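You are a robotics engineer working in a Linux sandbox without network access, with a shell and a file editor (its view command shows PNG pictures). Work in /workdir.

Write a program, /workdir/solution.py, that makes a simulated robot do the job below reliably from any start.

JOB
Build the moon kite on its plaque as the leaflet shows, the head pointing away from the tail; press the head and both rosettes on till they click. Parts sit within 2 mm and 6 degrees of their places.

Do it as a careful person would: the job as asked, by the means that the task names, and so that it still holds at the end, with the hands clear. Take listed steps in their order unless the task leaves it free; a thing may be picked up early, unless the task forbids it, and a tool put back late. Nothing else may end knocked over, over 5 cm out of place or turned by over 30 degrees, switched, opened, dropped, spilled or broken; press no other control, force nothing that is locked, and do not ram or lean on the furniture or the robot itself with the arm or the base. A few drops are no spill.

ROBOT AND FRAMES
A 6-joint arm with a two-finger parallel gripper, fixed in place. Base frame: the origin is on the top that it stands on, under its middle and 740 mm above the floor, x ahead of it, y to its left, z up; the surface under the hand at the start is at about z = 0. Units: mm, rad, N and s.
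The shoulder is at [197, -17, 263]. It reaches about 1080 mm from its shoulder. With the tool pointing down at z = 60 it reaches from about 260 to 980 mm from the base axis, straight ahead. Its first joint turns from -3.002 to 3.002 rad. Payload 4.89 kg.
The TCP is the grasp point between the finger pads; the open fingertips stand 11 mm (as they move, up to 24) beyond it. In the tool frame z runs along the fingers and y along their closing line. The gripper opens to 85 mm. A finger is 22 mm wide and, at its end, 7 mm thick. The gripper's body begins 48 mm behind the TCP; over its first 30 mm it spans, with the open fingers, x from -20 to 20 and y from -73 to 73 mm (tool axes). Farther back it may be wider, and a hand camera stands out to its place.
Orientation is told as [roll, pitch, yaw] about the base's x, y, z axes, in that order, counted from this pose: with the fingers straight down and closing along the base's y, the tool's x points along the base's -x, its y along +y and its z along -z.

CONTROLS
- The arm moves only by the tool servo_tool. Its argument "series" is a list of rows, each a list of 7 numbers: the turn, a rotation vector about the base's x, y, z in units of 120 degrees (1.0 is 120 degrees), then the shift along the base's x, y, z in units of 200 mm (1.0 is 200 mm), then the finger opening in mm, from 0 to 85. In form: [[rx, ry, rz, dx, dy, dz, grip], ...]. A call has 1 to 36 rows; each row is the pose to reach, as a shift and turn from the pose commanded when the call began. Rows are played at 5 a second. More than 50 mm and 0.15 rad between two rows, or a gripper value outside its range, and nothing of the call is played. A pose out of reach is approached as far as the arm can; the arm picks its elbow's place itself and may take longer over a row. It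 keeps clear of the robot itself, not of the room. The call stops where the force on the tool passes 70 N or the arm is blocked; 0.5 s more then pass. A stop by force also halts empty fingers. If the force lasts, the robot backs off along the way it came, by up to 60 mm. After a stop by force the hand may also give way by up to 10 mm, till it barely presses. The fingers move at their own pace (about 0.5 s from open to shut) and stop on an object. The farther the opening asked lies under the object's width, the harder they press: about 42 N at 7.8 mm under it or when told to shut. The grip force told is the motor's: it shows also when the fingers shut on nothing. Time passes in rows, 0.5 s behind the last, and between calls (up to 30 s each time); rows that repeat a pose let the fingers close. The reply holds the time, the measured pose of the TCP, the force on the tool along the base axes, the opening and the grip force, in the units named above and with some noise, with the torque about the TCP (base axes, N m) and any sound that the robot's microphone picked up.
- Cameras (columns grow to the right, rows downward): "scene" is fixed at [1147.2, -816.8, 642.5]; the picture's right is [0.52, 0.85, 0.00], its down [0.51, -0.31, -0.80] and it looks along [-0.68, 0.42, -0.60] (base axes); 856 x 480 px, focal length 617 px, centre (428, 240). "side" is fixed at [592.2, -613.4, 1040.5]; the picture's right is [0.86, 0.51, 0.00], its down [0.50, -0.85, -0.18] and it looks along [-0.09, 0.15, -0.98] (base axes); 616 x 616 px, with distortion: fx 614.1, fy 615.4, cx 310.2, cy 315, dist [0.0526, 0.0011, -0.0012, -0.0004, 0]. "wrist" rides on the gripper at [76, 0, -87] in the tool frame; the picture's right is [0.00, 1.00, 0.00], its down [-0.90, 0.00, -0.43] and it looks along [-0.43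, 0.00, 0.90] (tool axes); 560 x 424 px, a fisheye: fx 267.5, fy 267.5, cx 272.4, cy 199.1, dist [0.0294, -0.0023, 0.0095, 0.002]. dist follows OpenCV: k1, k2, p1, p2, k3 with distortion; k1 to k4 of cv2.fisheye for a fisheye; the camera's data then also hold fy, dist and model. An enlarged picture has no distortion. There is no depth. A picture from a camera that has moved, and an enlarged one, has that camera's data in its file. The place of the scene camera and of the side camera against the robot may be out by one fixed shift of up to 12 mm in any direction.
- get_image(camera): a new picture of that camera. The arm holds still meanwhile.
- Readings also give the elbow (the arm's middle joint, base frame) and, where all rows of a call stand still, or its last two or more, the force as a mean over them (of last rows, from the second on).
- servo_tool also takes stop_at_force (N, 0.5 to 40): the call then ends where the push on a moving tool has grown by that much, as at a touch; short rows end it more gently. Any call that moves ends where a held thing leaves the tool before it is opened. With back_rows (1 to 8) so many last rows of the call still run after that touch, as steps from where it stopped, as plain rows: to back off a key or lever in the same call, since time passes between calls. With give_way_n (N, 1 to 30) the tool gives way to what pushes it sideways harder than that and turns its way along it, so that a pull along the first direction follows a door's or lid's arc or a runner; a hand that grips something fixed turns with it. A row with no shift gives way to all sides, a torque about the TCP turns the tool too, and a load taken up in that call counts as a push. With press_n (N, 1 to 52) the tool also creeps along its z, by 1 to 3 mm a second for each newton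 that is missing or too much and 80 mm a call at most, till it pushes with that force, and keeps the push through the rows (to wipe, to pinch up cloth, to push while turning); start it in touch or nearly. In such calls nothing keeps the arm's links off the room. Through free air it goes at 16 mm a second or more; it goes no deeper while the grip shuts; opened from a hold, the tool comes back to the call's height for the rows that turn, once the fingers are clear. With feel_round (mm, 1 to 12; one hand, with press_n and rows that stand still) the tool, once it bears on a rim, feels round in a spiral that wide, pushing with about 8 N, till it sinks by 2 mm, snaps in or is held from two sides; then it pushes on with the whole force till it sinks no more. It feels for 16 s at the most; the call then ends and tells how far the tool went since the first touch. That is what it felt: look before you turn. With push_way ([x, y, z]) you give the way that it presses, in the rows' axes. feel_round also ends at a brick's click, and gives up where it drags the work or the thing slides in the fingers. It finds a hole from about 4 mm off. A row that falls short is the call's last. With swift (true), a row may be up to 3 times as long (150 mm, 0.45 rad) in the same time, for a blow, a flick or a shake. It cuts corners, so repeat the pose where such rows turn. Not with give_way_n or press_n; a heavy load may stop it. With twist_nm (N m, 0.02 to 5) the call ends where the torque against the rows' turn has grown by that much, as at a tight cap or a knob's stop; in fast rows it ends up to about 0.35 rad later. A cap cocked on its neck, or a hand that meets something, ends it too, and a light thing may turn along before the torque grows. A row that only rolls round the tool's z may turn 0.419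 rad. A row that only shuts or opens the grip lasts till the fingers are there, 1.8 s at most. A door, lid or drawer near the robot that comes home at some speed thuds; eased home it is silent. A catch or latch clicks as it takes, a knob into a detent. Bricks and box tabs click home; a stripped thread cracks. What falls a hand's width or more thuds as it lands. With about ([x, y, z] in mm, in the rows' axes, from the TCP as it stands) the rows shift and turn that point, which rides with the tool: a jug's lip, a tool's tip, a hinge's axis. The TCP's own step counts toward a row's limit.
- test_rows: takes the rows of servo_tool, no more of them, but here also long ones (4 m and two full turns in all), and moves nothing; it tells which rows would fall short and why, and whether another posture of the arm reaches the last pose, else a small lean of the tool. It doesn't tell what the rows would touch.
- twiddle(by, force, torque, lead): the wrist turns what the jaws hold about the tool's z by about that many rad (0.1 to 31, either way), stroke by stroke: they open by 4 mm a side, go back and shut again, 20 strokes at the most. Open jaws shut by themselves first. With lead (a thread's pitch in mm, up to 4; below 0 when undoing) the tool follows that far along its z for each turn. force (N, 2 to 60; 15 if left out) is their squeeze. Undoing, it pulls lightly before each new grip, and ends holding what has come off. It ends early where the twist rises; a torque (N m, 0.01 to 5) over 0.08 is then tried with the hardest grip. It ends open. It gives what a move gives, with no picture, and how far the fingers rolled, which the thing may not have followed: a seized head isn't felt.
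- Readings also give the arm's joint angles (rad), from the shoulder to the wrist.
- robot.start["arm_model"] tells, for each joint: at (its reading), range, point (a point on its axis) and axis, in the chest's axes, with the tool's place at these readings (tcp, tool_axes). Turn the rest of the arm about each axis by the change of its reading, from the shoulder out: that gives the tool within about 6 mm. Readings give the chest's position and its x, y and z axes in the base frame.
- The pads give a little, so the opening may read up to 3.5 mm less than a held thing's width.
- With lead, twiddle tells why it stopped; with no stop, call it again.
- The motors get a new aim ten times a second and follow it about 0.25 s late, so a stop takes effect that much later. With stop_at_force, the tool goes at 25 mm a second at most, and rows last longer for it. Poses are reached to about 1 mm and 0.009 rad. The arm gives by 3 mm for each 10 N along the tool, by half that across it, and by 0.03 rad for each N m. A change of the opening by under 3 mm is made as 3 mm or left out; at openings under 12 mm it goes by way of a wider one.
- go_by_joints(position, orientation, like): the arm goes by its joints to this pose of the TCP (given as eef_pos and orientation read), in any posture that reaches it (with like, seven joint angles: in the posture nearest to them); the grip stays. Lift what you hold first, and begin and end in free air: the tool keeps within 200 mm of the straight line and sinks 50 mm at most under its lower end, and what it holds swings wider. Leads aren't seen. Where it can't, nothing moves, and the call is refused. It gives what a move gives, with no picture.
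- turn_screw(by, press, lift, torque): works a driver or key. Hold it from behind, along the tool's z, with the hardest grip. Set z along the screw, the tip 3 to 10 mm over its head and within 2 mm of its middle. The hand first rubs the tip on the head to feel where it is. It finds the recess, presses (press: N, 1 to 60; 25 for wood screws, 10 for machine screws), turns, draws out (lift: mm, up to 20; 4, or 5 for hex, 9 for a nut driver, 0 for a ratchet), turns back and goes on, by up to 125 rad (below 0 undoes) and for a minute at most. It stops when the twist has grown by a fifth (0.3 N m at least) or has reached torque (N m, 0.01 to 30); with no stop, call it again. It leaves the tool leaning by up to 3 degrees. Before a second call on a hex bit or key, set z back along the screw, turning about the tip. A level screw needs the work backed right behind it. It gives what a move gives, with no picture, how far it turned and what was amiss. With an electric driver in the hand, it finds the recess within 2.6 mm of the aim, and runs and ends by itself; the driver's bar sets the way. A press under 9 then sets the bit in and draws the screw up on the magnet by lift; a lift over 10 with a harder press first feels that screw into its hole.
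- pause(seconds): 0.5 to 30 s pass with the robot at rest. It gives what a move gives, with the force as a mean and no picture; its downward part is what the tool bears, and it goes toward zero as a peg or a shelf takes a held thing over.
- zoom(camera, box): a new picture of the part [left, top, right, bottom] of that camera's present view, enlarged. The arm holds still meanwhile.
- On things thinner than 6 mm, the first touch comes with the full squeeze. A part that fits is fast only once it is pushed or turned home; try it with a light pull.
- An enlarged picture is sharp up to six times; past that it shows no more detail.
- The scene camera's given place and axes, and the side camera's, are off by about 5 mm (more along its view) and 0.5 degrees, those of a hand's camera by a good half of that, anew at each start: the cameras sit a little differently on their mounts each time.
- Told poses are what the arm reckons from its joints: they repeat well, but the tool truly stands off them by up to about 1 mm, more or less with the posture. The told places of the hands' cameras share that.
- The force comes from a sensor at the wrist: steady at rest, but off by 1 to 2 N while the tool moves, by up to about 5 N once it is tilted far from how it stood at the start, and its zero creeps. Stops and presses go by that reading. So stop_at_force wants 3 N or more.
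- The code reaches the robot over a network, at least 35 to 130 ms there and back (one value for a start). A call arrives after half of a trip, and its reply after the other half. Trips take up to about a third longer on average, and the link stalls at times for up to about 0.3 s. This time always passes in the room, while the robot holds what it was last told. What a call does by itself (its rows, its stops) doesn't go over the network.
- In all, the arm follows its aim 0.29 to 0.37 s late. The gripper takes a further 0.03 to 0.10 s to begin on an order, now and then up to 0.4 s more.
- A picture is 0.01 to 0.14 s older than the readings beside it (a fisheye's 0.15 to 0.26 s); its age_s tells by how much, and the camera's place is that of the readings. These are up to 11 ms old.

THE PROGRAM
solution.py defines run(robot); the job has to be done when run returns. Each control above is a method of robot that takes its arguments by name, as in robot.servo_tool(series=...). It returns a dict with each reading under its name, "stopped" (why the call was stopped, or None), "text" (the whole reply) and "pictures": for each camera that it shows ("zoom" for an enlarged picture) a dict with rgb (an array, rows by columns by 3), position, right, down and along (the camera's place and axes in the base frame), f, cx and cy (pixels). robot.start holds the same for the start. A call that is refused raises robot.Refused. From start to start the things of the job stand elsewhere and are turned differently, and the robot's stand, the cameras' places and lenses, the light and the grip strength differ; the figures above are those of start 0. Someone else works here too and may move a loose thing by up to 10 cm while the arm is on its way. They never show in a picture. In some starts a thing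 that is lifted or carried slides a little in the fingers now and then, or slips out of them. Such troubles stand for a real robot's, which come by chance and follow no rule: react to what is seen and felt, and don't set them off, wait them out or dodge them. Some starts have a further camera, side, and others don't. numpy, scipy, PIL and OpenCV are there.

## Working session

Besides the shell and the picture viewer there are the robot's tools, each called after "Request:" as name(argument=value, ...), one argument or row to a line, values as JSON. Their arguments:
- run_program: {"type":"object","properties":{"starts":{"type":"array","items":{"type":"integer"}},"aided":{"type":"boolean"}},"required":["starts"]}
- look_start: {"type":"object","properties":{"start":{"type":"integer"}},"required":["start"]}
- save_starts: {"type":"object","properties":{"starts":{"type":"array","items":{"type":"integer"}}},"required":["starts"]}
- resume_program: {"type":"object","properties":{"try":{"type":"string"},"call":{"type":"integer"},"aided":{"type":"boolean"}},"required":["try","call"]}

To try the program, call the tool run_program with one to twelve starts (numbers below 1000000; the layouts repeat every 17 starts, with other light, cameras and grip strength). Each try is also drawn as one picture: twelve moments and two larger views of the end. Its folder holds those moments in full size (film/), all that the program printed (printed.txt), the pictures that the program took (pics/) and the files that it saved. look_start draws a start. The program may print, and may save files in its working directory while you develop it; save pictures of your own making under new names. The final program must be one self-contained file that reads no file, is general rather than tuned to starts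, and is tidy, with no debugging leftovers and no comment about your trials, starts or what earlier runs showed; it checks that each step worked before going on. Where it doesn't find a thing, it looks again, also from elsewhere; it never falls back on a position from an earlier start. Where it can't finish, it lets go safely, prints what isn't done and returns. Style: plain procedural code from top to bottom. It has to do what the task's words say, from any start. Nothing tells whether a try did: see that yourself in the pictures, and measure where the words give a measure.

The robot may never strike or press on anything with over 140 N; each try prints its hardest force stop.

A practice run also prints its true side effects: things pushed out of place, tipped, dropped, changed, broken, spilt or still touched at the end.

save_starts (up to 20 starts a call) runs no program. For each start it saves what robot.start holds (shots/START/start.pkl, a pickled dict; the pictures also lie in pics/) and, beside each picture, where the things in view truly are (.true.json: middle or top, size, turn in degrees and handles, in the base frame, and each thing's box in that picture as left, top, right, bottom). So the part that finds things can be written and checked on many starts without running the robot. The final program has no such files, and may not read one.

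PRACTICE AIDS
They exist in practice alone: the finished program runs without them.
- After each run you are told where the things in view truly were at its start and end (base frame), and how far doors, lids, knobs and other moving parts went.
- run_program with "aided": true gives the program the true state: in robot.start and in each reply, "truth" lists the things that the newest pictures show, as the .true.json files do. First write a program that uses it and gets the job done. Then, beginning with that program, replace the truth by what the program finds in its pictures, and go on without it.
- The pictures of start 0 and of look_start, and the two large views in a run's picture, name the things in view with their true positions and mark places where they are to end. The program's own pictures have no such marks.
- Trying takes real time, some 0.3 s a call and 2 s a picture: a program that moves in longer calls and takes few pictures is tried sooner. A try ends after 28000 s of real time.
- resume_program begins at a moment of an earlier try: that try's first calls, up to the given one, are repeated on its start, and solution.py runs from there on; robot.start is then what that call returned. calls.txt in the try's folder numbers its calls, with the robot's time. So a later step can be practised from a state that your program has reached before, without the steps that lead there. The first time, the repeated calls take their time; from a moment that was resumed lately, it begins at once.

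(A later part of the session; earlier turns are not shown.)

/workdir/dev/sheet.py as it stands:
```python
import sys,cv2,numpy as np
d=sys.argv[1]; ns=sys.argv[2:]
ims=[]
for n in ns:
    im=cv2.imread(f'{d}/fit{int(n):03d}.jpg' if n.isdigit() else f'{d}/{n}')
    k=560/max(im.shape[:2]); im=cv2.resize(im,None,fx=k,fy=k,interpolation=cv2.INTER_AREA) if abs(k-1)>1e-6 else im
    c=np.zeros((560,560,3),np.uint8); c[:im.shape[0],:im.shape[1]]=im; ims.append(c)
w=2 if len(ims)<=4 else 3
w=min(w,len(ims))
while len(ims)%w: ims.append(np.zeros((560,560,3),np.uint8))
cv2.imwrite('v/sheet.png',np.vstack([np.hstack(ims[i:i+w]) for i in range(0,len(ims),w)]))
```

```bash
cd /workdir; python3 dev/sheet.py runs/026_start215 1 2 pics/014_zoom.png pics/016_zoom.png; grep "fit#" runs/026_start215/log.txt | awk '{print $1,$2,$11}' | tail -42 | tr '\n' ';'; cat dev/lib.py
```

```text
fit#53 wing 0.71;fit#54 plaque 0.27;fit#55 wing 0.78;fit#56 waist 0.91;fit#57 waist 0.93;fit#58 plaque 0.22;fit#59 waist 0.83;fit#60 waist 0.72;fit#61 plaque 0.19;fit#62 waist 0.79;fit#63 rosette 0.98;fit#64 rosette 0.96;fit#65 plaque 0.29;fit#66 rosette 0.85;fit#67 rosette 0.81;fit#68 plaque 0.21;fit#69 rosette 0.88;fit#70 rosette 1.00;fit#71 rosette 0.97;fit#72 plaque 0.23;fit#73 rosette 0.90;fit#74 rosette 0.91;fit#75 plaque 0.17;fit#76 rosette 0.97;fit#77 bow 0.91;fit#78 bow 0.91;fit#79 bow 0.89;fit#80 bow 0.92;fit#81 plaque 0.18;fit#82 bow 0.70;fit#83 bow 0.69;fit#84 plaque 0.15;fit#85 bow 0.85;fit#86 head 0.26;fit#87 head 0.26;fit#88 head 0.95;fit#89 head 0.97;fit#90 plaque 0.13;fit#91 head 0.76;fit#92 head 0.76;fit#93 plaque 0.13;fit#94 head 0.81;import sys,pickle,json,re,glob,os; sys.path.insert(0,'dev')
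from kite import *
np.set_printoptions(suppress=True,precision=2,linewidth=200)
def load(p):
    d=json.load(open(p+'.json')); d['rgb']=cv2.imread(p+'.png')[...,::-1].copy(); return d
def p6(m):
    r,p,y=Rotation.from_matrix(m[:3,:3]).as_euler('xyz',degrees=True); return '(%.2f %.2f %.2f | %.2f %.2f %.2f)'%(*m[:3,3],r,p,y)
def P6(s):
    v=[float(x) for x in s.replace('|',' ').strip('()').split()]; return pose(v[:3],*np.radians(v[3:][::-1]))
class Run:
    def __init__(s,d):
        s.d=d; s.L=open(d+'/log.txt').read().split('\n')
        m=[l for l in s.L if l.startswith('mount')][-1]; v=np.array([float(x) for x in re.search(r'\[(.*)\]',m)[1].split()])/[1,1,1,57.3,57.3,57.3]
        s.plaque=P6(m.split('plaque ')[1])
        pics=sorted(p[:-5] for p in glob.glob(d+'/pics/*.json') if not os.path.basename(p).startswith('000'))
        calls=[int(re.match(r'\s+c(\d+)',l)[1]) for l in s.L if re.match(r'\s+c\d+ (zoom|get_image)',l)]
        pics.sort(key=lambda p:int(os.path.basename(p).split('_')[0]))
        assert len(pics)==len(calls),(len(pics),len(calls))
        s.pic=dict(zip(calls,pics))
        first=[p for p in pics if p.endswith('wrist')][0]
        s.job=dict(white={'wrist':table_colour(load(first)['rgb'])},mount_error=twist(v),done=[],leaflet=None,plaque=s.plaque)
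        st=pickle.load(open('shots/%d/start.pkl'%(int(d.split('start')[1])%17),'rb')); s.job['mount']=between(measured(st),camera_pose(st['pictures']['wrist']))
        s.fits=[]; c=None; ctx=''; s.eef={}; e=None
        for l in s.L:
            m=re.match(r'\s+c(\d+) (zoom|get_image)',l)
            if m: c=int(m[1]); s.eef[c]=e
            m=re.match(r'\s+c\d+ servo_tool.* t\d+ (\[.*?\])',l)
            if m: e=eval(m[1])
            m=re.match(r'> (see_in_hand|examine|inspect)',l)
            if m: ctx=m[1]
            m=re.match(r'\s+fit#(\d+) (\w+) (\(.*?\)) share ([\d.]+)',l)
            if m: s.fits.append(dict(n=int(m[1]),name=m[2],pose=P6(m[3]),share=float(m[4]),call=c,ctx=ctx))
    def view(s,c):
        p=s.pic[c]; s.job['reply']={'eef_pos':s.eef[c]}; return make_view(s.job,load(p),'scene' if p.endswith('scene') else 'side' if p.endswith('side') else 'wrist')

PARTS=make_parts(); THINGS={p['name'].split()[0]:p for p in PARTS}; THINGS['plaque']=make_plaque()
def kite_after(n):
    k=make_plaque()
    for p in PARTS[:n]: k=with_part(k,p)
    return k
```

View /workdir/v/sheet.png

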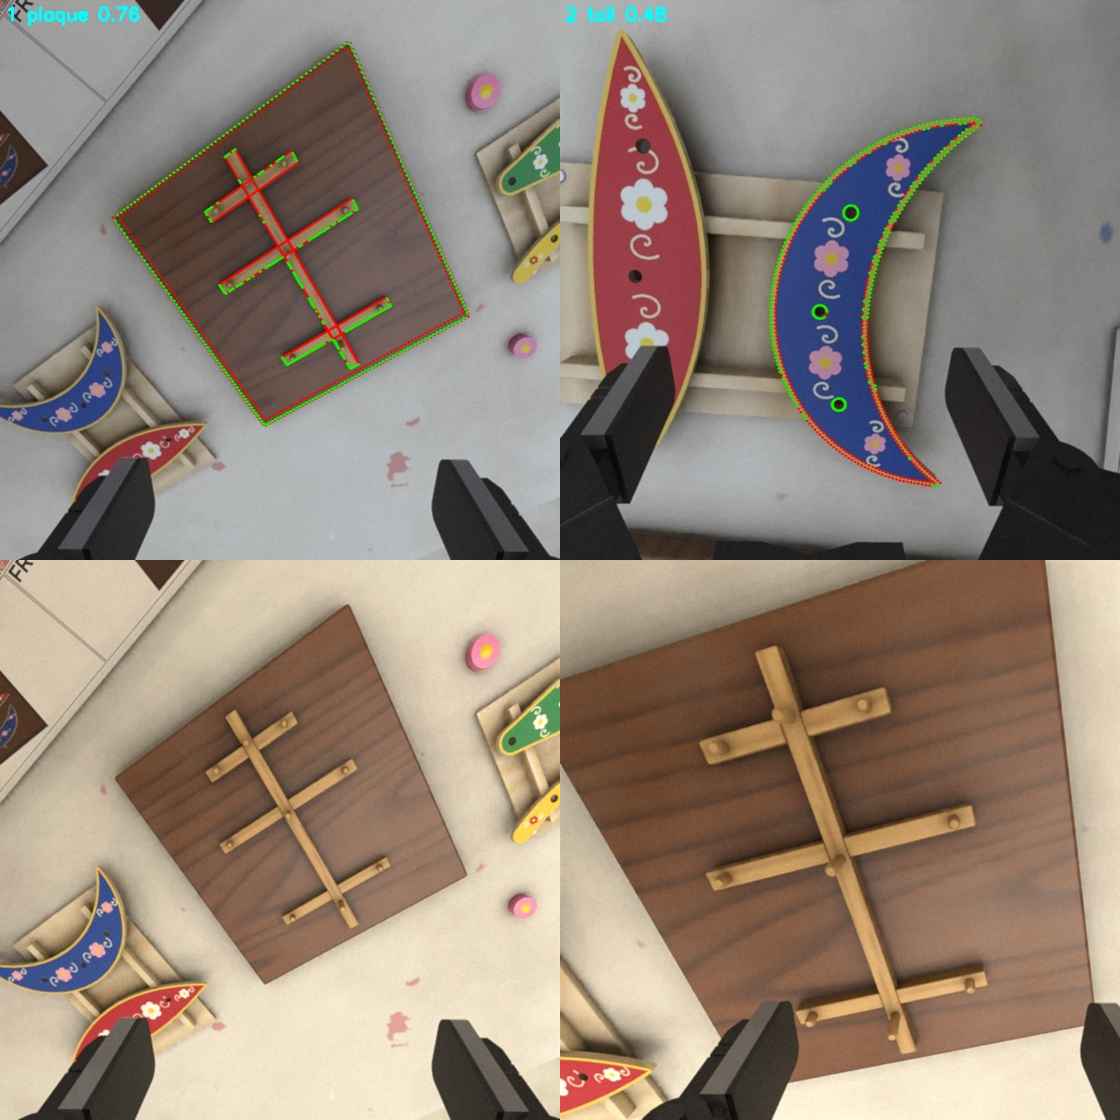

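```bash
cd /workdir; ls; ls dev; wc -l dev/kite.py; cat dev/mk.sh; cat dev/lib.py
```

```text
dev
pics
runs
shots
solution.py
start0
v
base.py
c1.py
crooked.py
debug.py
drop.py
dropflat.py
ev.sh
exp1.py
exp2.py
feas.py
kite.py
kite_v1.py
kite_v2.py
kite_v3.py
kite_v4.py
kite_v5.py
kite_v6.py
kite_v7.py
kite_v8.py
kite_v9.py
layouts.pkl
lib.py
m1.py
m2.py
m3.py
m4.py
m5.py
m6.py
mk.sh
outlines.pkl
sheet.py
stat.py
t1.py
t10.py
t11.py
t12.py
t13.py
t14.py
t15.py
t16.py
t17.py
t18.py
t19.py
t2.py
t20.py
t21.py
t22.py
t23.py
t24.py
t25.py
t26.py
t27.py
t28.py
t29.py
t3.py
t30.py
t31.py
t32.py
t33.py
t34.py
t35.py
t36.py
t4.py
t40.py
t41.py
t42.py
t43.py
t44.py
t45.py
t46.py
t5.py
t6.py
t7.py
t8.py
t9.py
x_plaque.npy
zs.py
1520 dev/kite.py
#!/bin/bash
cd /workdir; cat dev/kite.py > solution.py
for f in "$@"; do cat dev/$f.py >> solution.py; done
python3 -m py_compile solution.py && rm -rf __pycache__
import sys,pickle,json,re,glob,os; sys.path.insert(0,'dev')
from kite import *
np.set_printoptions(suppress=True,precision=2,linewidth=200)
def load(p):
    d=json.load(open(p+'.json')); d['rgb']=cv2.imread(p+'.png')[...,::-1].copy(); return d
def p6(m):
    r,p,y=Rotation.from_matrix(m[:3,:3]).as_euler('xyz',degrees=True); return '(%.2f %.2f %.2f | %.2f %.2f %.2f)'%(*m[:3,3],r,p,y)
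def P6(s):
    v=[float(x) for x in s.replace('|',' ').strip('()').split()]; return pose(v[:3],*np.radians(v[3:][::-1]))
class Run:
    def __init__(s,d):
        s.d=d; s.L=open(d+'/log.txt').read().split('\n')
        m=[l for l in s.L if l.startswith('mount')][-1]; v=np.array([float(x) for x in re.search(r'\[(.*)\]',m)[1].split()])/[1,1,1,57.3,57.3,57.3]
        s.plaque=P6(m.split('plaque ')[1])
        pics=sorted(p[:-5] for p in glob.glob(d+'/pics/*.json') if not os.path.basename(p).startswith('000'))
        calls=[int(re.match(r'\s+c(\d+)',l)[1]) for l in s.L if re.match(r'\s+c\d+ (zoom|get_image)',l)]
        pics.sort(key=lambda p:int(os.path.basename(p).split('_')[0]))
        assert len(pics)==len(calls),(len(pics),len(calls))
        s.pic=dict(zip(calls,pics))
        first=[p for p in pics if p.endswith('wrist')][0]
        s.job=dict(white={'wrist':table_colour(load(first)['rgb'])},mount_error=twist(v),done=[],leaflet=None,plaque=s.plaque)
        st=pickle.load(open('shots/%d/start.pkl'%(int(d.split('start')[1])%17),'rb')); s.job['mount']=between(measured(st),camera_pose(st['pictures']['wrist']))
        s.fits=[]; c=None; ctx=''; s.eef={}; e=None
        for l in s.L:
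            m=re.match(r'\s+c(\d+) (zoom|get_image)',l)
            if m: c=int(m[1]); s.eef[c]=e
            m=re.match(r'\s+c\d+ servo_tool.* t\d+ (\[.*?\])',l)
            if m: e=eval(m[1])
            m=re.match(r'> (see_in_hand|examine|inspect)',l)
            if m: ctx=m[1]
            m=re.match(r'\s+fit#(\d+) (\w+) (\(.*?\)) share ([\d.]+)',l)
            if m: s.fits.append(dict(n=int(m[1]),name=m[2],pose=P6(m[3]),share=float(m[4]),call=c,ctx=ctx))
    def view(s,c):
        p=s.pic[c]; s.job['reply']={'eef_pos':s.eef[c]}; return make_view(s.job,load(p),'scene' if p.endswith('scene') else 'side' if p.endswith('side') else 'wrist')

PARTS=make_parts(); THINGS={p['name'].split()[0]:p for p in PARTS}; THINGS['plaque']=make_plaque()
def kite_after(n):
    k=make_plaque()
    for p in PARTS[:n]: k=with_part(k,p)
    return k
```

```bash
cd /workdir; sed -n 1,520p dev/kite.py
```

```text
"""Builds the moon kite on its plaque in the leaflet's order.

Things are found by their paint, then measured by fitting their known edges to
enlarged pictures of the hand camera. Each part is lined up over its pegs from
pictures that show both, let down under a force stop, and checked afterwards.
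A part that slips out is looked for, freed or turned face up, and fetched again.

Lengths are in mm, angles in rad, poses are 4 x 4 matrices in the base frame.
The hand's frame lies at the TCP, with z up the fingers and y along their closing line.
A part's frame lies on its top face, over the tall peg that it goes on (the waist
piece's midway between its holes). The plaque's lies on the table, y toward the head.
"""
import functools
import itertools

import cv2
import numpy as np
from scipy.ndimage import gaussian_filter1d, map_coordinates
from scipy.spatial.transform import Rotation

# ---------------------------------------------------------------- constants

# Hue from, to (degrees); saturation from, to; brightness from, to (the table's is 1).
PAINTS = {
    "red": (342, 370, 0.52, 1.0, 0.3, 9.0),
    "blue": (205, 250, 0.35, 1.0, 0.25, 9.0),
    "green": (110, 170, 0.3, 1.0, 0.2, 9.0),
    "yellow": (37, 62, 0.48, 1.0, 0.5, 9.0),
    "orange": (10, 32, 0.6, 1.0, 0.55, 9.0),
    "pink": (305, 343, 0.26, 0.65, 0.35, 9.0),
    "cane": (25, 45, 0.26, 0.6, 0.55, 9.0),
    "walnut": (345, 387, 0.1, 0.65, 0.15, 0.75),
    "grey": (0, 360, 0.0, 0.14, 0.5, 9.0),
    "any": (0, 360, 0.0, 1.0, 0.0, 9.0),
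}

# The leaflet's steps: the part, the place and turn of its frame on the plaque, and the top of its tallest peg.
STEPS = [
    ("tail", (0, -80, 36), 0.0, 51),
    ("wing", (0, 18, 36), 0.0, 51),
    ("waist piece", (0, -31, 42), np.pi / 2, 51),
    ("rosette", (0, -80, 56), 0.0, 51),
    ("rosette", (0, 18, 56), 0.0, 51),
    ("bow", (0, 84, 36), 0.0, 45),
    ("head", (0, 84, 50), 0.0, 45),
]

BORDER = 2.25                 # width of the yellow border printed on the parts
TRIES = 7                     # times that a part is taken up before it is given up
CARRY_Z = 62.0                # underside of a carried part: clears the pegs and the rosettes
RACK_Z = 18.0                 # the flat parts lie on racks of this height
SURVEY_Z = 335.0              # the hand passes over the leaflet at this height
STROKE = np.radians([-30, 55])   # leans about the closing line that tip a small part from its face to its side
ROLL = np.radians(45)         # a lean across the closing line that tips it from its side to its back

LEAFLET_LEAN = np.radians(62)
LEAFLET_SIZE = (420.0, 300.0)
LEAFLET_PICTURES = [(-150, 220), (-50, 220), (50, 220), (150, 220), (-150, 133), (-50, 133), (-102, 50), (101, 50)]

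FIRST_AXIS = np.array([60.0, 0.0, 263.0])      # the first joint's axis, at shoulder height
UPPER_ARM, FOREARM, WRIST_OFFSET, WRIST_LINK, HAND_LENGTH = 425.0, 392.0, 134.0, 100.0, 242.0
FINGER = [(7, 0), (13, 6), (13, 20)]           # a finger's thickness at these heights over its tip
UP = np.array([0.0, 0.0, 1.0])

# Spreads (mm, rad) that a fit may stray from its guess: x, y, z, then turns about them.
ON_TABLE = np.array([20, 20, 0.3, 0.002, 0.002, 0.2])
ANY_WAY = np.array([10, 10, 5, 0.1, 0.1, 0.2])


class Trouble(Exception):
    """The job cannot go on."""


# ---------------------------------------------------------------- poses

def pose(position=(0, 0, 0), yaw=0.0, pitch=0.0, roll=0.0):
    matrix = np.eye(4)
    matrix[:3, :3] = Rotation.from_euler("xyz", [roll, pitch, yaw]).as_matrix()
    matrix[:3, 3] = position
    return matrix


def twist(six):
    """The pose for a shift and a rotation vector."""
    matrix = pose(six[:3])
    matrix[:3, :3] = Rotation.from_rotvec(six[3:]).as_matrix()
    return matrix


def untwist(matrix):
    return np.r_[matrix[:3, 3], Rotation.from_matrix(matrix[:3, :3]).as_rotvec()]


def between(first, second):
    """The second pose as seen from the first."""
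    return np.linalg.solve(first, second)


def carry(matrix, points):
    return np.asarray(points, float) @ matrix[:3, :3].T + matrix[:3, 3]


def apart(first, second):
    """The level distance between two poses."""
    return np.linalg.norm(first[:2, 3] - second[:2, 3])


def raised(matrix, by):
    return pose((0, 0, by)) @ matrix


def yaw_of(matrix):
    """The turn about the vertical that is left when the tilt is taken out."""
    return np.arctan2(matrix[1, 0] - matrix[0, 1], matrix[0, 0] + matrix[1, 1])


def tilt_of(matrix):
    """The rotation vector that tips the vertical to the pose's z axis."""
    axis = np.cross(UP, matrix[:3, 2])
    return unit(axis) * np.arctan2(np.linalg.norm(axis), matrix[2, 2])


def levelled(matrix, z):
    return pose((*matrix[:2, 3], z), yaw_of(matrix))


def wrap(angle):
    return (angle + np.pi) % (2 * np.pi) - np.pi


def unit(vectors):
    return vectors / (np.linalg.norm(vectors, axis=-1, keepdims=True) + 1e-12)


def cheapest(choices, surcharge):
    """Of pairs of a cost and a choice, the choice that costs least with its surcharge; None if all are ruled out."""
    least, best = np.inf, None
    for cost, choice in sorted(choices, key=lambda pair: pair[0]):
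        total = cost + surcharge(choice) if cost < least else np.inf
        if total < least:
            least, best = total, choice
    return best


# ---------------------------------------------------------------- shapes of the things

def arc(x, y, radius, start, end):
    angles = np.radians(np.linspace(start, end, 48))
    return np.c_[x + radius * np.cos(angles), y + radius * np.sin(angles)]


def box(left, right, low, high):
    return np.array([(left, low), (right, low), (right, high), (left, high)], float)


def lens(y1, radius1, y2, radius2):
    """The outline, anticlockwise, between two arcs centred on the y axis; a negative radius bulges down."""
    y = (radius1 ** 2 - radius2 ** 2 + y2 ** 2 - y1 ** 2) / (2 * (y2 - y1))
    x = np.linspace(-1, 1, 80) * np.sqrt(radius1 ** 2 - (y - y1) ** 2)
    lower = np.c_[x, y1 + np.sign(radius1) * np.sqrt(radius1 ** 2 - x ** 2)]
    upper = np.c_[x, y2 + np.sign(radius2) * np.sqrt(radius2 ** 2 - x ** 2)]
    return np.vstack([lower, upper[-2:0:-1]])


def edge(outline, z, inside, outside=None, spacing=2.0, side=0, bevel=0.0):
    """Points along an anticlockwise outline, with the paints on both sides (None: any other).

    A point with side -1 counts where the wall under it faces away from the camera,
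    one with side 1 where it faces the camera."""
    closed = np.vstack([outline, outline[:1]])
    length = np.r_[0, np.cumsum(np.linalg.norm(np.diff(closed, axis=0), axis=1))]
    count = int(length[-1] / spacing)
    at = (np.arange(count) + 0.5) * length[-1] / count
    before, points, after = (np.c_[np.interp(at + d, length, closed[:, 0]), np.interp(at + d, length, closed[:, 1]),
                                   np.full(count, float(z))] for d in (-0.3, 0.0, 0.3))
    return {"points": points, "normals": np.cross(unit(after - before), UP),
            "inside": inside, "outside": outside, "side": side, "bevel": bevel}


def holes(paint, centres):
    return [edge(arc(x, y, 3.37, 360, 7.5), 0, paint, spacing=1.0) for x, y in centres]


def bordered(paint, outline, field, centres, spacing=2.0):
    """Pattern and edges of a part that has a painted field inside a yellow border."""
    return {"outline": outline, "pattern": [(paint, 0, [field])],
            "edges": [edge(field, 0, paint, "yellow", spacing), edge(outline, 0, "yellow", None, spacing, side=-1)]
            + holes(paint, centres)}


def waist_outline(inset):
    end = arc(48.95, 0, 11 - inset, -79.7, 79.7)
    half = np.vstack([end, [(0, 20.05 - inset / 0.984)]])
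    return np.vstack([half, -half])


def make_plaque():
    """The plaque's outline, its pattern (to find it), its edges (to measure it) and its solids (top, outline)."""
    board = box(-119.85, 119.85, -124.85, 124.85)
    bars = [box(-5, 5, -110, 110), box(-58, 58, -73, -63), box(-70, 70, 18, 28), box(-44, 44, 75, 85)]
    edges = [edge(board, 20, "walnut", "grey", 4.0, side=-1, bevel=2.9),
             edge(board, 5.8, "walnut", "grey", 4.0, side=1, bevel=2.9)]
    edges += [edge(bar - 0.08 * np.sign(bar - bar.mean(0)), 30, "cane", "walnut", side=-1, bevel=1.0) for bar in bars]
    pegs = [(0, -80, 51), (0, 18, 51), (0, 84, 45)] + [(side * x, y, 39) for x, y in ((48, -68), (60, 23), (34, 80))
                                                       for side in (-1, 1)]
    solids = [(20, board)] + [(30, bar) for bar in bars] + [(z, arc(x, y, 3, 0, 352.5)) for x, y, z in pegs]
    return {"outline": board, "pattern": [("walnut", 20, [board]), ("cane", 30, bars)], "edges": edges,
            "solids": solids, "symmetry": 2 * np.pi}


def grip_across(outline, x):
    """The narrowest grip across a long part near x: its middle, its turn in degrees and its width."""
    points = edge(outline, 0, None, spacing=0.5)["points"]
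    cut = points[np.abs(points[:, 0] - x) < 0.5, 1]
    grips = []
    for turn in range(-48, 49, 2):
        frame = pose((x, (cut.min() + cut.max()) / 2, 0), np.radians(turn))
        along, across, _ = carry(np.linalg.inv(frame), points).T
        across = across[(np.abs(along) < 11) & (np.abs(across) < 45)]
        grips.append((*carry(frame, (0, (across.min() + across.max()) / 2, 0))[:2], turn, np.ptp(across)))
    return min(grips, key=lambda grip: grip[3])


def make_parts():
    """The parts in the leaflet's order, each with its looks, its seat and its grips (x, y, turn, width)."""
    bow = np.vstack([arc(0, -142, 149.98, 60.6, 119.4), arc(-70, -18, 7.98, 122, 297),
                     arc(0, -142, 133.92, 119.4, 60.6), arc(70, -18, 7.98, -117, 58)])
    head = np.vstack([arc(0, 0, 13.9, 156.4, 383.6), arc(0, 28.7, 2.6, 23.6, 156.4)])
    head_field = np.vstack([arc(0, 0, 11.7, 156.4, 383.6), [(0, 29.1)]])
    disc, rim, heart = (arc(0, 0, radius, 0, 352.5) for radius in (11.95, 11.5, 5.0))
    looks = {
        "tail": bordered("blue", lens(67.7, -91.75, 135, -111.8), lens(68.1, -89.85, 134.6, -113.7),
                         [(0, 0), (-48, 12), (48, 12)]),
        "wing": bordered("red", lens(313.7, -335.8, -134, 167.95), lens(319.7, -339.4, -134.8, 166.4),
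                         [(0, 0), (-60, 5), (60, 5)]),
        "waist piece": bordered("green", waist_outline(0), waist_outline(BORDER), [(-49, 0), (49, 0)], 1.5),
        "rosette": {"outline": disc, "pattern": [("pink", 0, [disc]), ("yellow", 0, [heart])],
                    "edges": [edge(heart, 0, "yellow", "pink", 0.6), edge(rim, -0.6, "pink", None, 0.8, side=-1),
                              edge(rim, -0.6, "pink", "any", 0.8, side=1),
                              edge(disc, -13.7, "any", "any", 0.8, side=1)]},
        "bow": {"outline": bow, "pattern": [("yellow", 0, [bow])],
                "edges": [edge(bow, 0, "yellow", spacing=1.5)] + holes("yellow", [(0, 0), (-34, -4.2), (34, -4.2)])},
        "head": bordered("orange", head, head_field, [], 0.8),
    }
    grips = {
        "tail": [(0, -0.4, 0, 47.6)],
        "wing": [(0, 6, 0, 56)],
        "waist piece": [(0, 0, 10.3, 39.4), (0, 0, -10.3, 39.4)],
        "rosette": [(0, 0, turn, 24) for turn in range(0, 180, 15)],
        "bow": [(0, -0.2, 0, 16.3)],
        "head": [(0, 0, 90 + turn, 28) for turn in (0, 11.8, -11.8, 23.6, -23.6)] + [(0, 8.7, 0, 45.2)],
    }
    for name, reach in (("tail", 60), ("wing", 75), ("waist piece", 45), ("bow", 60)):
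        grips[name] += [grip_across(looks[name]["outline"], x) for x in range(-reach, reach + 1, 15) if x]
    parts = []
    for name, place, turn, peg in STEPS:
        clicks = name in ("rosette", "head")
        parts.append(dict(
            looks[name], name=name, seat=pose(place, turn), peg=peg, clicks=clicks, height=14.0 if clicks else 6.0,
            symmetry={"rosette": 0.001, "waist piece": np.pi}.get(name, 2 * np.pi),
            grips=[(x, y, np.radians(angle + half), width) for x, y, angle, width in grips[name] for half in (0, 180)]))
    return parts


def with_part(kite, part):
    """The looks of the plaque once this part is on it."""
    seat = part["seat"]
    kite = dict(kite, solids=kite["solids"] + [(seat[2, 3], part["outline"] @ seat[:2, :2].T + seat[:2, 3])])
    pattern = [(paint, seat[2, 3], [polygon @ seat[:2, :2].T + seat[:2, 3] for polygon in polygons])
               for paint, _, polygons in part["pattern"]]
    edges = [dict(line, points=carry(seat, line["points"]), normals=line["normals"] @ seat[:3, :3].T)
             for line in part["edges"]]
    return kite if part["clicks"] else dict(kite, pattern=kite["pattern"] + pattern, edges=kite["edges"] + edges)


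def turned_like(thing, where, other):
    """The same pose of a symmetric thing, with its frame turned as near as may be to the other pose's."""
    turn = wrap(yaw_of(other) - yaw_of(where))
    return where @ pose(yaw=round(turn / thing["symmetry"]) * thing["symmetry"])


# ---------------------------------------------------------------- pictures

def table_colour(rgb):
    pixels = rgb[::4, ::4].reshape(-1, 3).astype(float)
    level = pixels.mean(1)
    pale = (np.ptp(pixels, axis=1) < 0.35 * pixels.max(1)) & (level > 0.6 * np.percentile(level, 90))
    return np.median(pixels[pale] if pale.any() else pixels, axis=0)


def camera_pose(picture):
    matrix = pose(picture["position"])
    axes = np.c_[picture["right"], picture["down"], picture["along"]]
    matrix[:3, :3] = Rotation.from_matrix(axes).as_matrix()
    return matrix


def make_view(job, picture, camera):
    """A picture with balanced colours and its camera's corrected pose."""
    if camera not in job["white"]:
        job["white"][camera] = table_colour(picture["rgb"])
    view = dict(picture, told=camera_pose(picture))
    view["rgb"] = (picture["rgb"] / job["white"][camera]).astype(np.float32)
    view["pose"] = view["told"]
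    if camera == "wrist":
        view["hand"] = view["told"] @ np.linalg.inv(job["mount"])
        view["hand"][:3, 3] = job["reply"]["eef_pos"]
        view["told"] = view["hand"] @ job["mount"]
        view["pose"] = view["told"] @ job["mount_error"]
    return view


def take(job, camera):
    return make_view(job, job["robot"].get_image(camera=camera)["pictures"][camera], camera)


def enlarge(job, points):
    """An enlarged picture of the hand camera that frames these points."""
    whole = dict(job["robot"].start["pictures"]["wrist"], pose=job["hand"] @ job["mount"] @ job["mount_error"])
    pixels = project(whole, points)
    centre, limit = np.array([whole["cx"], whole["cy"]]), whole["f"] * np.array([0.66, 0.62])
    low = np.clip(pixels.min(0), centre - limit, centre + limit - 60)
    high = np.clip(pixels.max(0), low + 60, centre + limit)
    reply = job["robot"].zoom(camera="wrist", box=[int(value) for value in (*low, *high)])
    return make_view(job, reply["pictures"]["zoom"], "wrist")


def look_at(job, thing, where, margin):
    outline = thing["outline"]
    grown = outline + margin * unit(outline - outline.mean(0))
    return enlarge(job, carry(where, np.c_[grown, np.zeros(len(grown))]))


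def project(view, points):
    """Pixel column and row of points; far outside the picture for those behind the camera."""
    local = (points - view["pose"][:3, 3]) @ view["pose"][:3, :3]
    xy = local[..., :2] / np.maximum(local[..., 2:], 1e-3)
    if view.get("dist") is not None:
        k, r = view["dist"], np.linalg.norm(xy, axis=-1, keepdims=True) + 1e-9
        if view.get("model") == "fisheye":
            t = np.arctan(r)
            xy = xy / r * t * (1 + k[0] * t ** 2 + k[1] * t ** 4 + k[2] * t ** 6 + k[3] * t ** 8)
        else:
            r = np.minimum(r, 1.5)
            xy = xy * (1 + k[0] * r ** 2 + k[1] * r ** 4)
    return np.clip(xy * [view["f"], view.get("fy", view["f"])] + [view["cx"] - 0.5, view["cy"] - 0.5], -9999, 9999)


def colours_at(view, pixels):
    """Colours at a table of pixel places; black outside the picture."""
    return cv2.remap(view["rgb"], pixels.astype(np.float32), None, cv2.INTER_LINEAR)


def painted(colours, paint, shade=1.0):
    """Which colours are this paint; what is brighter than the table may be paled by glare."""
    hue, saturation, value = cv2.split(cv2.cvtColor(colours, cv2.COLOR_RGB2HSV))
    h0, h1, s0, s1, v0, v1 = PAINTS[paint]
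    return (((hue - h0) % 360 <= h1 - h0) & (saturation * np.maximum(value, 1) >= s0) & (saturation <= s1)
            & (value >= v0 * shade) & (value <= v1))


def plan_grid(centre, half, z, step):
    """Points of a level square about centre; rows run along y, columns along x."""
    ticks = np.arange(-int(half / step), int(half / step) + 1) * step
    x, y = np.meshgrid(centre[0] + ticks, centre[1] + ticks)
    return np.stack([x, y, np.full_like(x, z)], -1)


def filled(polygons, size, step):
    """A mask, like plan_grid's about the origin, of polygons given in mm."""
    mask = np.zeros((size, size), np.uint8)
    for polygon in polygons:
        cv2.fillPoly(mask, [np.round((polygon / step + size // 2) * 16).astype(np.int32)], 1, shift=4)
    return mask


# ---------------------------------------------------------------- finding things

def match(view, thing, centre, z, half, yaws=None):
    """The best match of a thing's pattern within half of centre, lying level at z: score and pose."""
    radius = np.linalg.norm(thing["outline"], axis=1).max()
    step = float(np.clip(radius / 40, 0.7, 3.0))
    size = 2 * int(radius / step + 5) + 1
    grids = [plan_grid(centre, half + size // 2 * step, z + height, step) for _, height, _ in thing["pattern"]]
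    masks = [painted(colours_at(view, project(view, grid)), paint).astype(np.float32)
             for grid, (paint, _, _) in zip(grids, thing["pattern"])]
    if yaws is None:
        yaws = np.arange(0, thing["symmetry"], np.radians(4))
    best = (-1.0, None)
    for yaw in yaws:
        turn, score = pose(yaw=yaw)[:2, :2].T, 0
        for mask, (_, _, polygons) in zip(masks, thing["pattern"]):
            inner = filled([polygon @ turn for polygon in polygons], size, step)
            ring = cv2.dilate(inner, np.ones((9, 9), np.uint8)) - inner
            kernel = (inner / inner.sum() - 0.7 * ring / ring.sum()).astype(np.float32)
            score = score + cv2.matchTemplate(mask, kernel, cv2.TM_CCORR) / len(masks)
        _, top, _, (column, row) = cv2.minMaxLoc(score)
        if top > best[0]:
            x, y, _ = grids[0][row + size // 2, column + size // 2]
            best = (top, pose((x, y, z), yaw))
    return best


def patches(view, paint, z, centre, half, step):
    """The patches of a paint within half of centre, as if they lay at height z: the points and area of each."""
    grid = plan_grid(centre, half, z, step)
    mask = painted(colours_at(view, project(view, grid)), paint).astype(np.uint8)
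    mask = cv2.morphologyEx(mask, cv2.MORPH_CLOSE, np.ones((5, 5), np.uint8))
    _, labels, stats, _ = cv2.connectedComponentsWithStats(mask)
    areas = stats[:, cv2.CC_STAT_AREA] * step ** 2
    return [(grid[labels == label], areas[label]) for label in np.flatnonzero(areas > 20) if label > 0]


def area_of(polygon):
    return cv2.contourArea(polygon.astype(np.float32))


def spot(view, thing, z, centre, half):
    """All matches of a thing in the view, within half of centre: scores and poses."""
    paint, height, polygons = thing["pattern"][0]
    found = []
    for points, area in patches(view, paint, z + height, centre, half, 2.5):
        middle = points.mean(0)
        if 0.25 < area / area_of(polygons[0]) < 5 and 150 < np.linalg.norm(middle[:2] - FIRST_AXIS[:2]) < 1080:
            found.append(match(view, thing, middle, z, np.ptp(points, axis=0).max() / 3 + 9))
    return found


def find_edges(view, thing, where, reach):
    """Looks for the thing's edges within reach (mm) of where they should be.

    Gives the model points whose edge was found, the normal of the plane through the
    camera and the edge as seen, and the number of points looked for."""
    eye = carry(np.linalg.inv(where), view["pose"][:3, 3])
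    size = np.array(view["rgb"].shape[1::-1])
    points, planes, sought = [np.zeros((0, 3))], [np.zeros((0, 3))], 0
    for line in thing["edges"]:
        if line["outside"] == "any" and reach > 1.2:
            continue
        normal, tangent = line["normals"], np.cross(UP, line["normals"])
        core = line["points"] - line["bevel"] * (normal + UP)
        across = unit(np.cross(tangent, eye - core))
        point = core + line["bevel"] * across
        pixel = project(view, carry(where, point))
        keep = (line["side"] * (((eye - point) * normal).sum(1)) >= 0) & ((pixel > 5) & (pixel < size - 6)).all(1)
        if not keep.any():
            continue
        point, across, tangent = point[keep], across[keep], tangent[keep]
        sought += len(point)
        step = 0.5 * np.linalg.norm(eye - point, axis=1).mean() / view["f"]
        offsets = np.arange(-int(reach / step) - 10, int(reach / step) + 11) * step
        rays = point[:, None] + across[:, None] * offsets[None, :, None]
        colours = colours_at(view, project(view, carry(where, rays)))
        slope = np.linalg.norm(gaussian_filter1d(colours, 1.8, axis=1, order=1), axis=2)
        smooth = gaussian_filter1d(colours, 1.0, axis=1)
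        inside = painted(smooth, line["inside"], 0.55)
        outside = painted(smooth, line["outside"], 0.55) if line["outside"] else ~inside
        if line["side"] and line["outside"] != "any":
            outside &= smooth.max(2) > (0.15 if line["outside"] else 0.3)
        gap = int(np.clip(1.0 / step, 2, 5))
        fits = np.roll(inside, gap, axis=1) & np.roll(outside, -gap, axis=1) & (np.abs(offsets) <= reach + step)
        peak = (slope >= np.roll(slope, 1, axis=1)) & (slope >= np.roll(slope, -1, axis=1)) & (slope > 0.015)
        merit = slope * (fits & peak) * (1 - 0.3 * np.abs(offsets) / (reach + step))
        rows = np.flatnonzero(merit.max(1) > 0)
        at = merit[rows].argmax(1)
        left, top, right = (slope[rows, at + d] for d in (-1, 0, 1))
        offset = offsets[at] + step * 0.5 * (left - right) / (left - 2 * top + right - 1e-9)
        seen = point[rows] + across[rows] * offset[:, None]
        points.append(point[rows])
        planes.append(unit(np.cross(tangent[rows], eye - seen)) @ where[:3, :3].T)
    return np.vstack(points), np.vstack(planes), sought


def solve(jacobian, misses, strayed, spread, scale):
    """The step that best cancels the misses (mm), with little weight on outliers."""
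    step = np.zeros(len(spread))
    for _ in range(8):
        weights = 1 / (1 + ((misses + jacobian @ step) / scale) ** 2) / 0.3 ** 2
        normal = jacobian.T @ (jacobian * weights[:, None]) + np.diag(spread ** -2.0)
        step = -np.linalg.solve(normal, jacobian.T @ (weights * misses) + strayed / spread ** 2)
    return step


def fit(view, thing, guess, spread, reach=4.0):
    """Fits a thing's edges to the view: its pose, and the share of its edges that were seen there."""
    where, eye = guess, view["pose"][:3, 3]
    for within in (reach, reach, reach / 2, reach / 4 + 0.3, 0.8, 0.6):
        points, planes, sought = find_edges(view, thing, where, within)
        misses = ((carry(where, points) - eye) * planes).sum(1)
        local = planes @ where[:3, :3]
        step = solve(np.c_[local, np.cross(points, local)], misses, untwist(between(guess, where)), spread, within / 4)
        where = where @ twist(step)
    close = 0.2 + 0.4 * np.linalg.norm(eye - where[:3, 3]) / view["f"]
    count = (np.abs(((carry(where, points) - eye) * planes).sum(1)) < close).sum()
    return where, count / max(sought, 100)


def calibrate(job, views):
    """Fits the error of the hand camera's mount and the plaque's pose to views from several sides."""
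    spread = np.r_[[3.0] * 3, [0.007] * 3, 20, 20, 0.2]
    job["plaque"] = levelled(job["plaque"], 0)
    for within in (9, 7, 5, 3, 2, 1.2, 0.8, 0.8):
        rows, misses = [], []
        for view in views:
            view["pose"] = view["told"] @ job["mount_error"]
            points, planes, _ = find_edges(view, job["kite"], job["plaque"], within)
            rays = carry(job["plaque"], points) - view["pose"][:3, 3]
            in_camera, in_plaque = planes @ view["pose"][:3, :3], planes @ job["plaque"][:3, :3]
            rows.append(np.c_[-in_camera, -np.cross(rays @ view["pose"][:3, :3], in_camera),
                              in_plaque[:, :2], np.cross(points, in_plaque)[:, 2]])
            misses.append((rays * planes).sum(1))
        strayed = np.r_[untwist(job["mount_error"]), 0, 0, 0]
        step = solve(np.vstack(rows), np.concatenate(misses), strayed, spread, within / 4)
        job["mount_error"] = job["mount_error"] @ twist(step[:6])
        job["plaque"] = job["plaque"] @ pose((step[6], step[7], 0), step[8])
    return all((np.abs(miss) < 0.5).sum() > 120 for miss in misses)


def leaflet_points(x, y, yaw, across, up):
    """Points of the leaning sheet whose foot has its middle at x, y."""
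```

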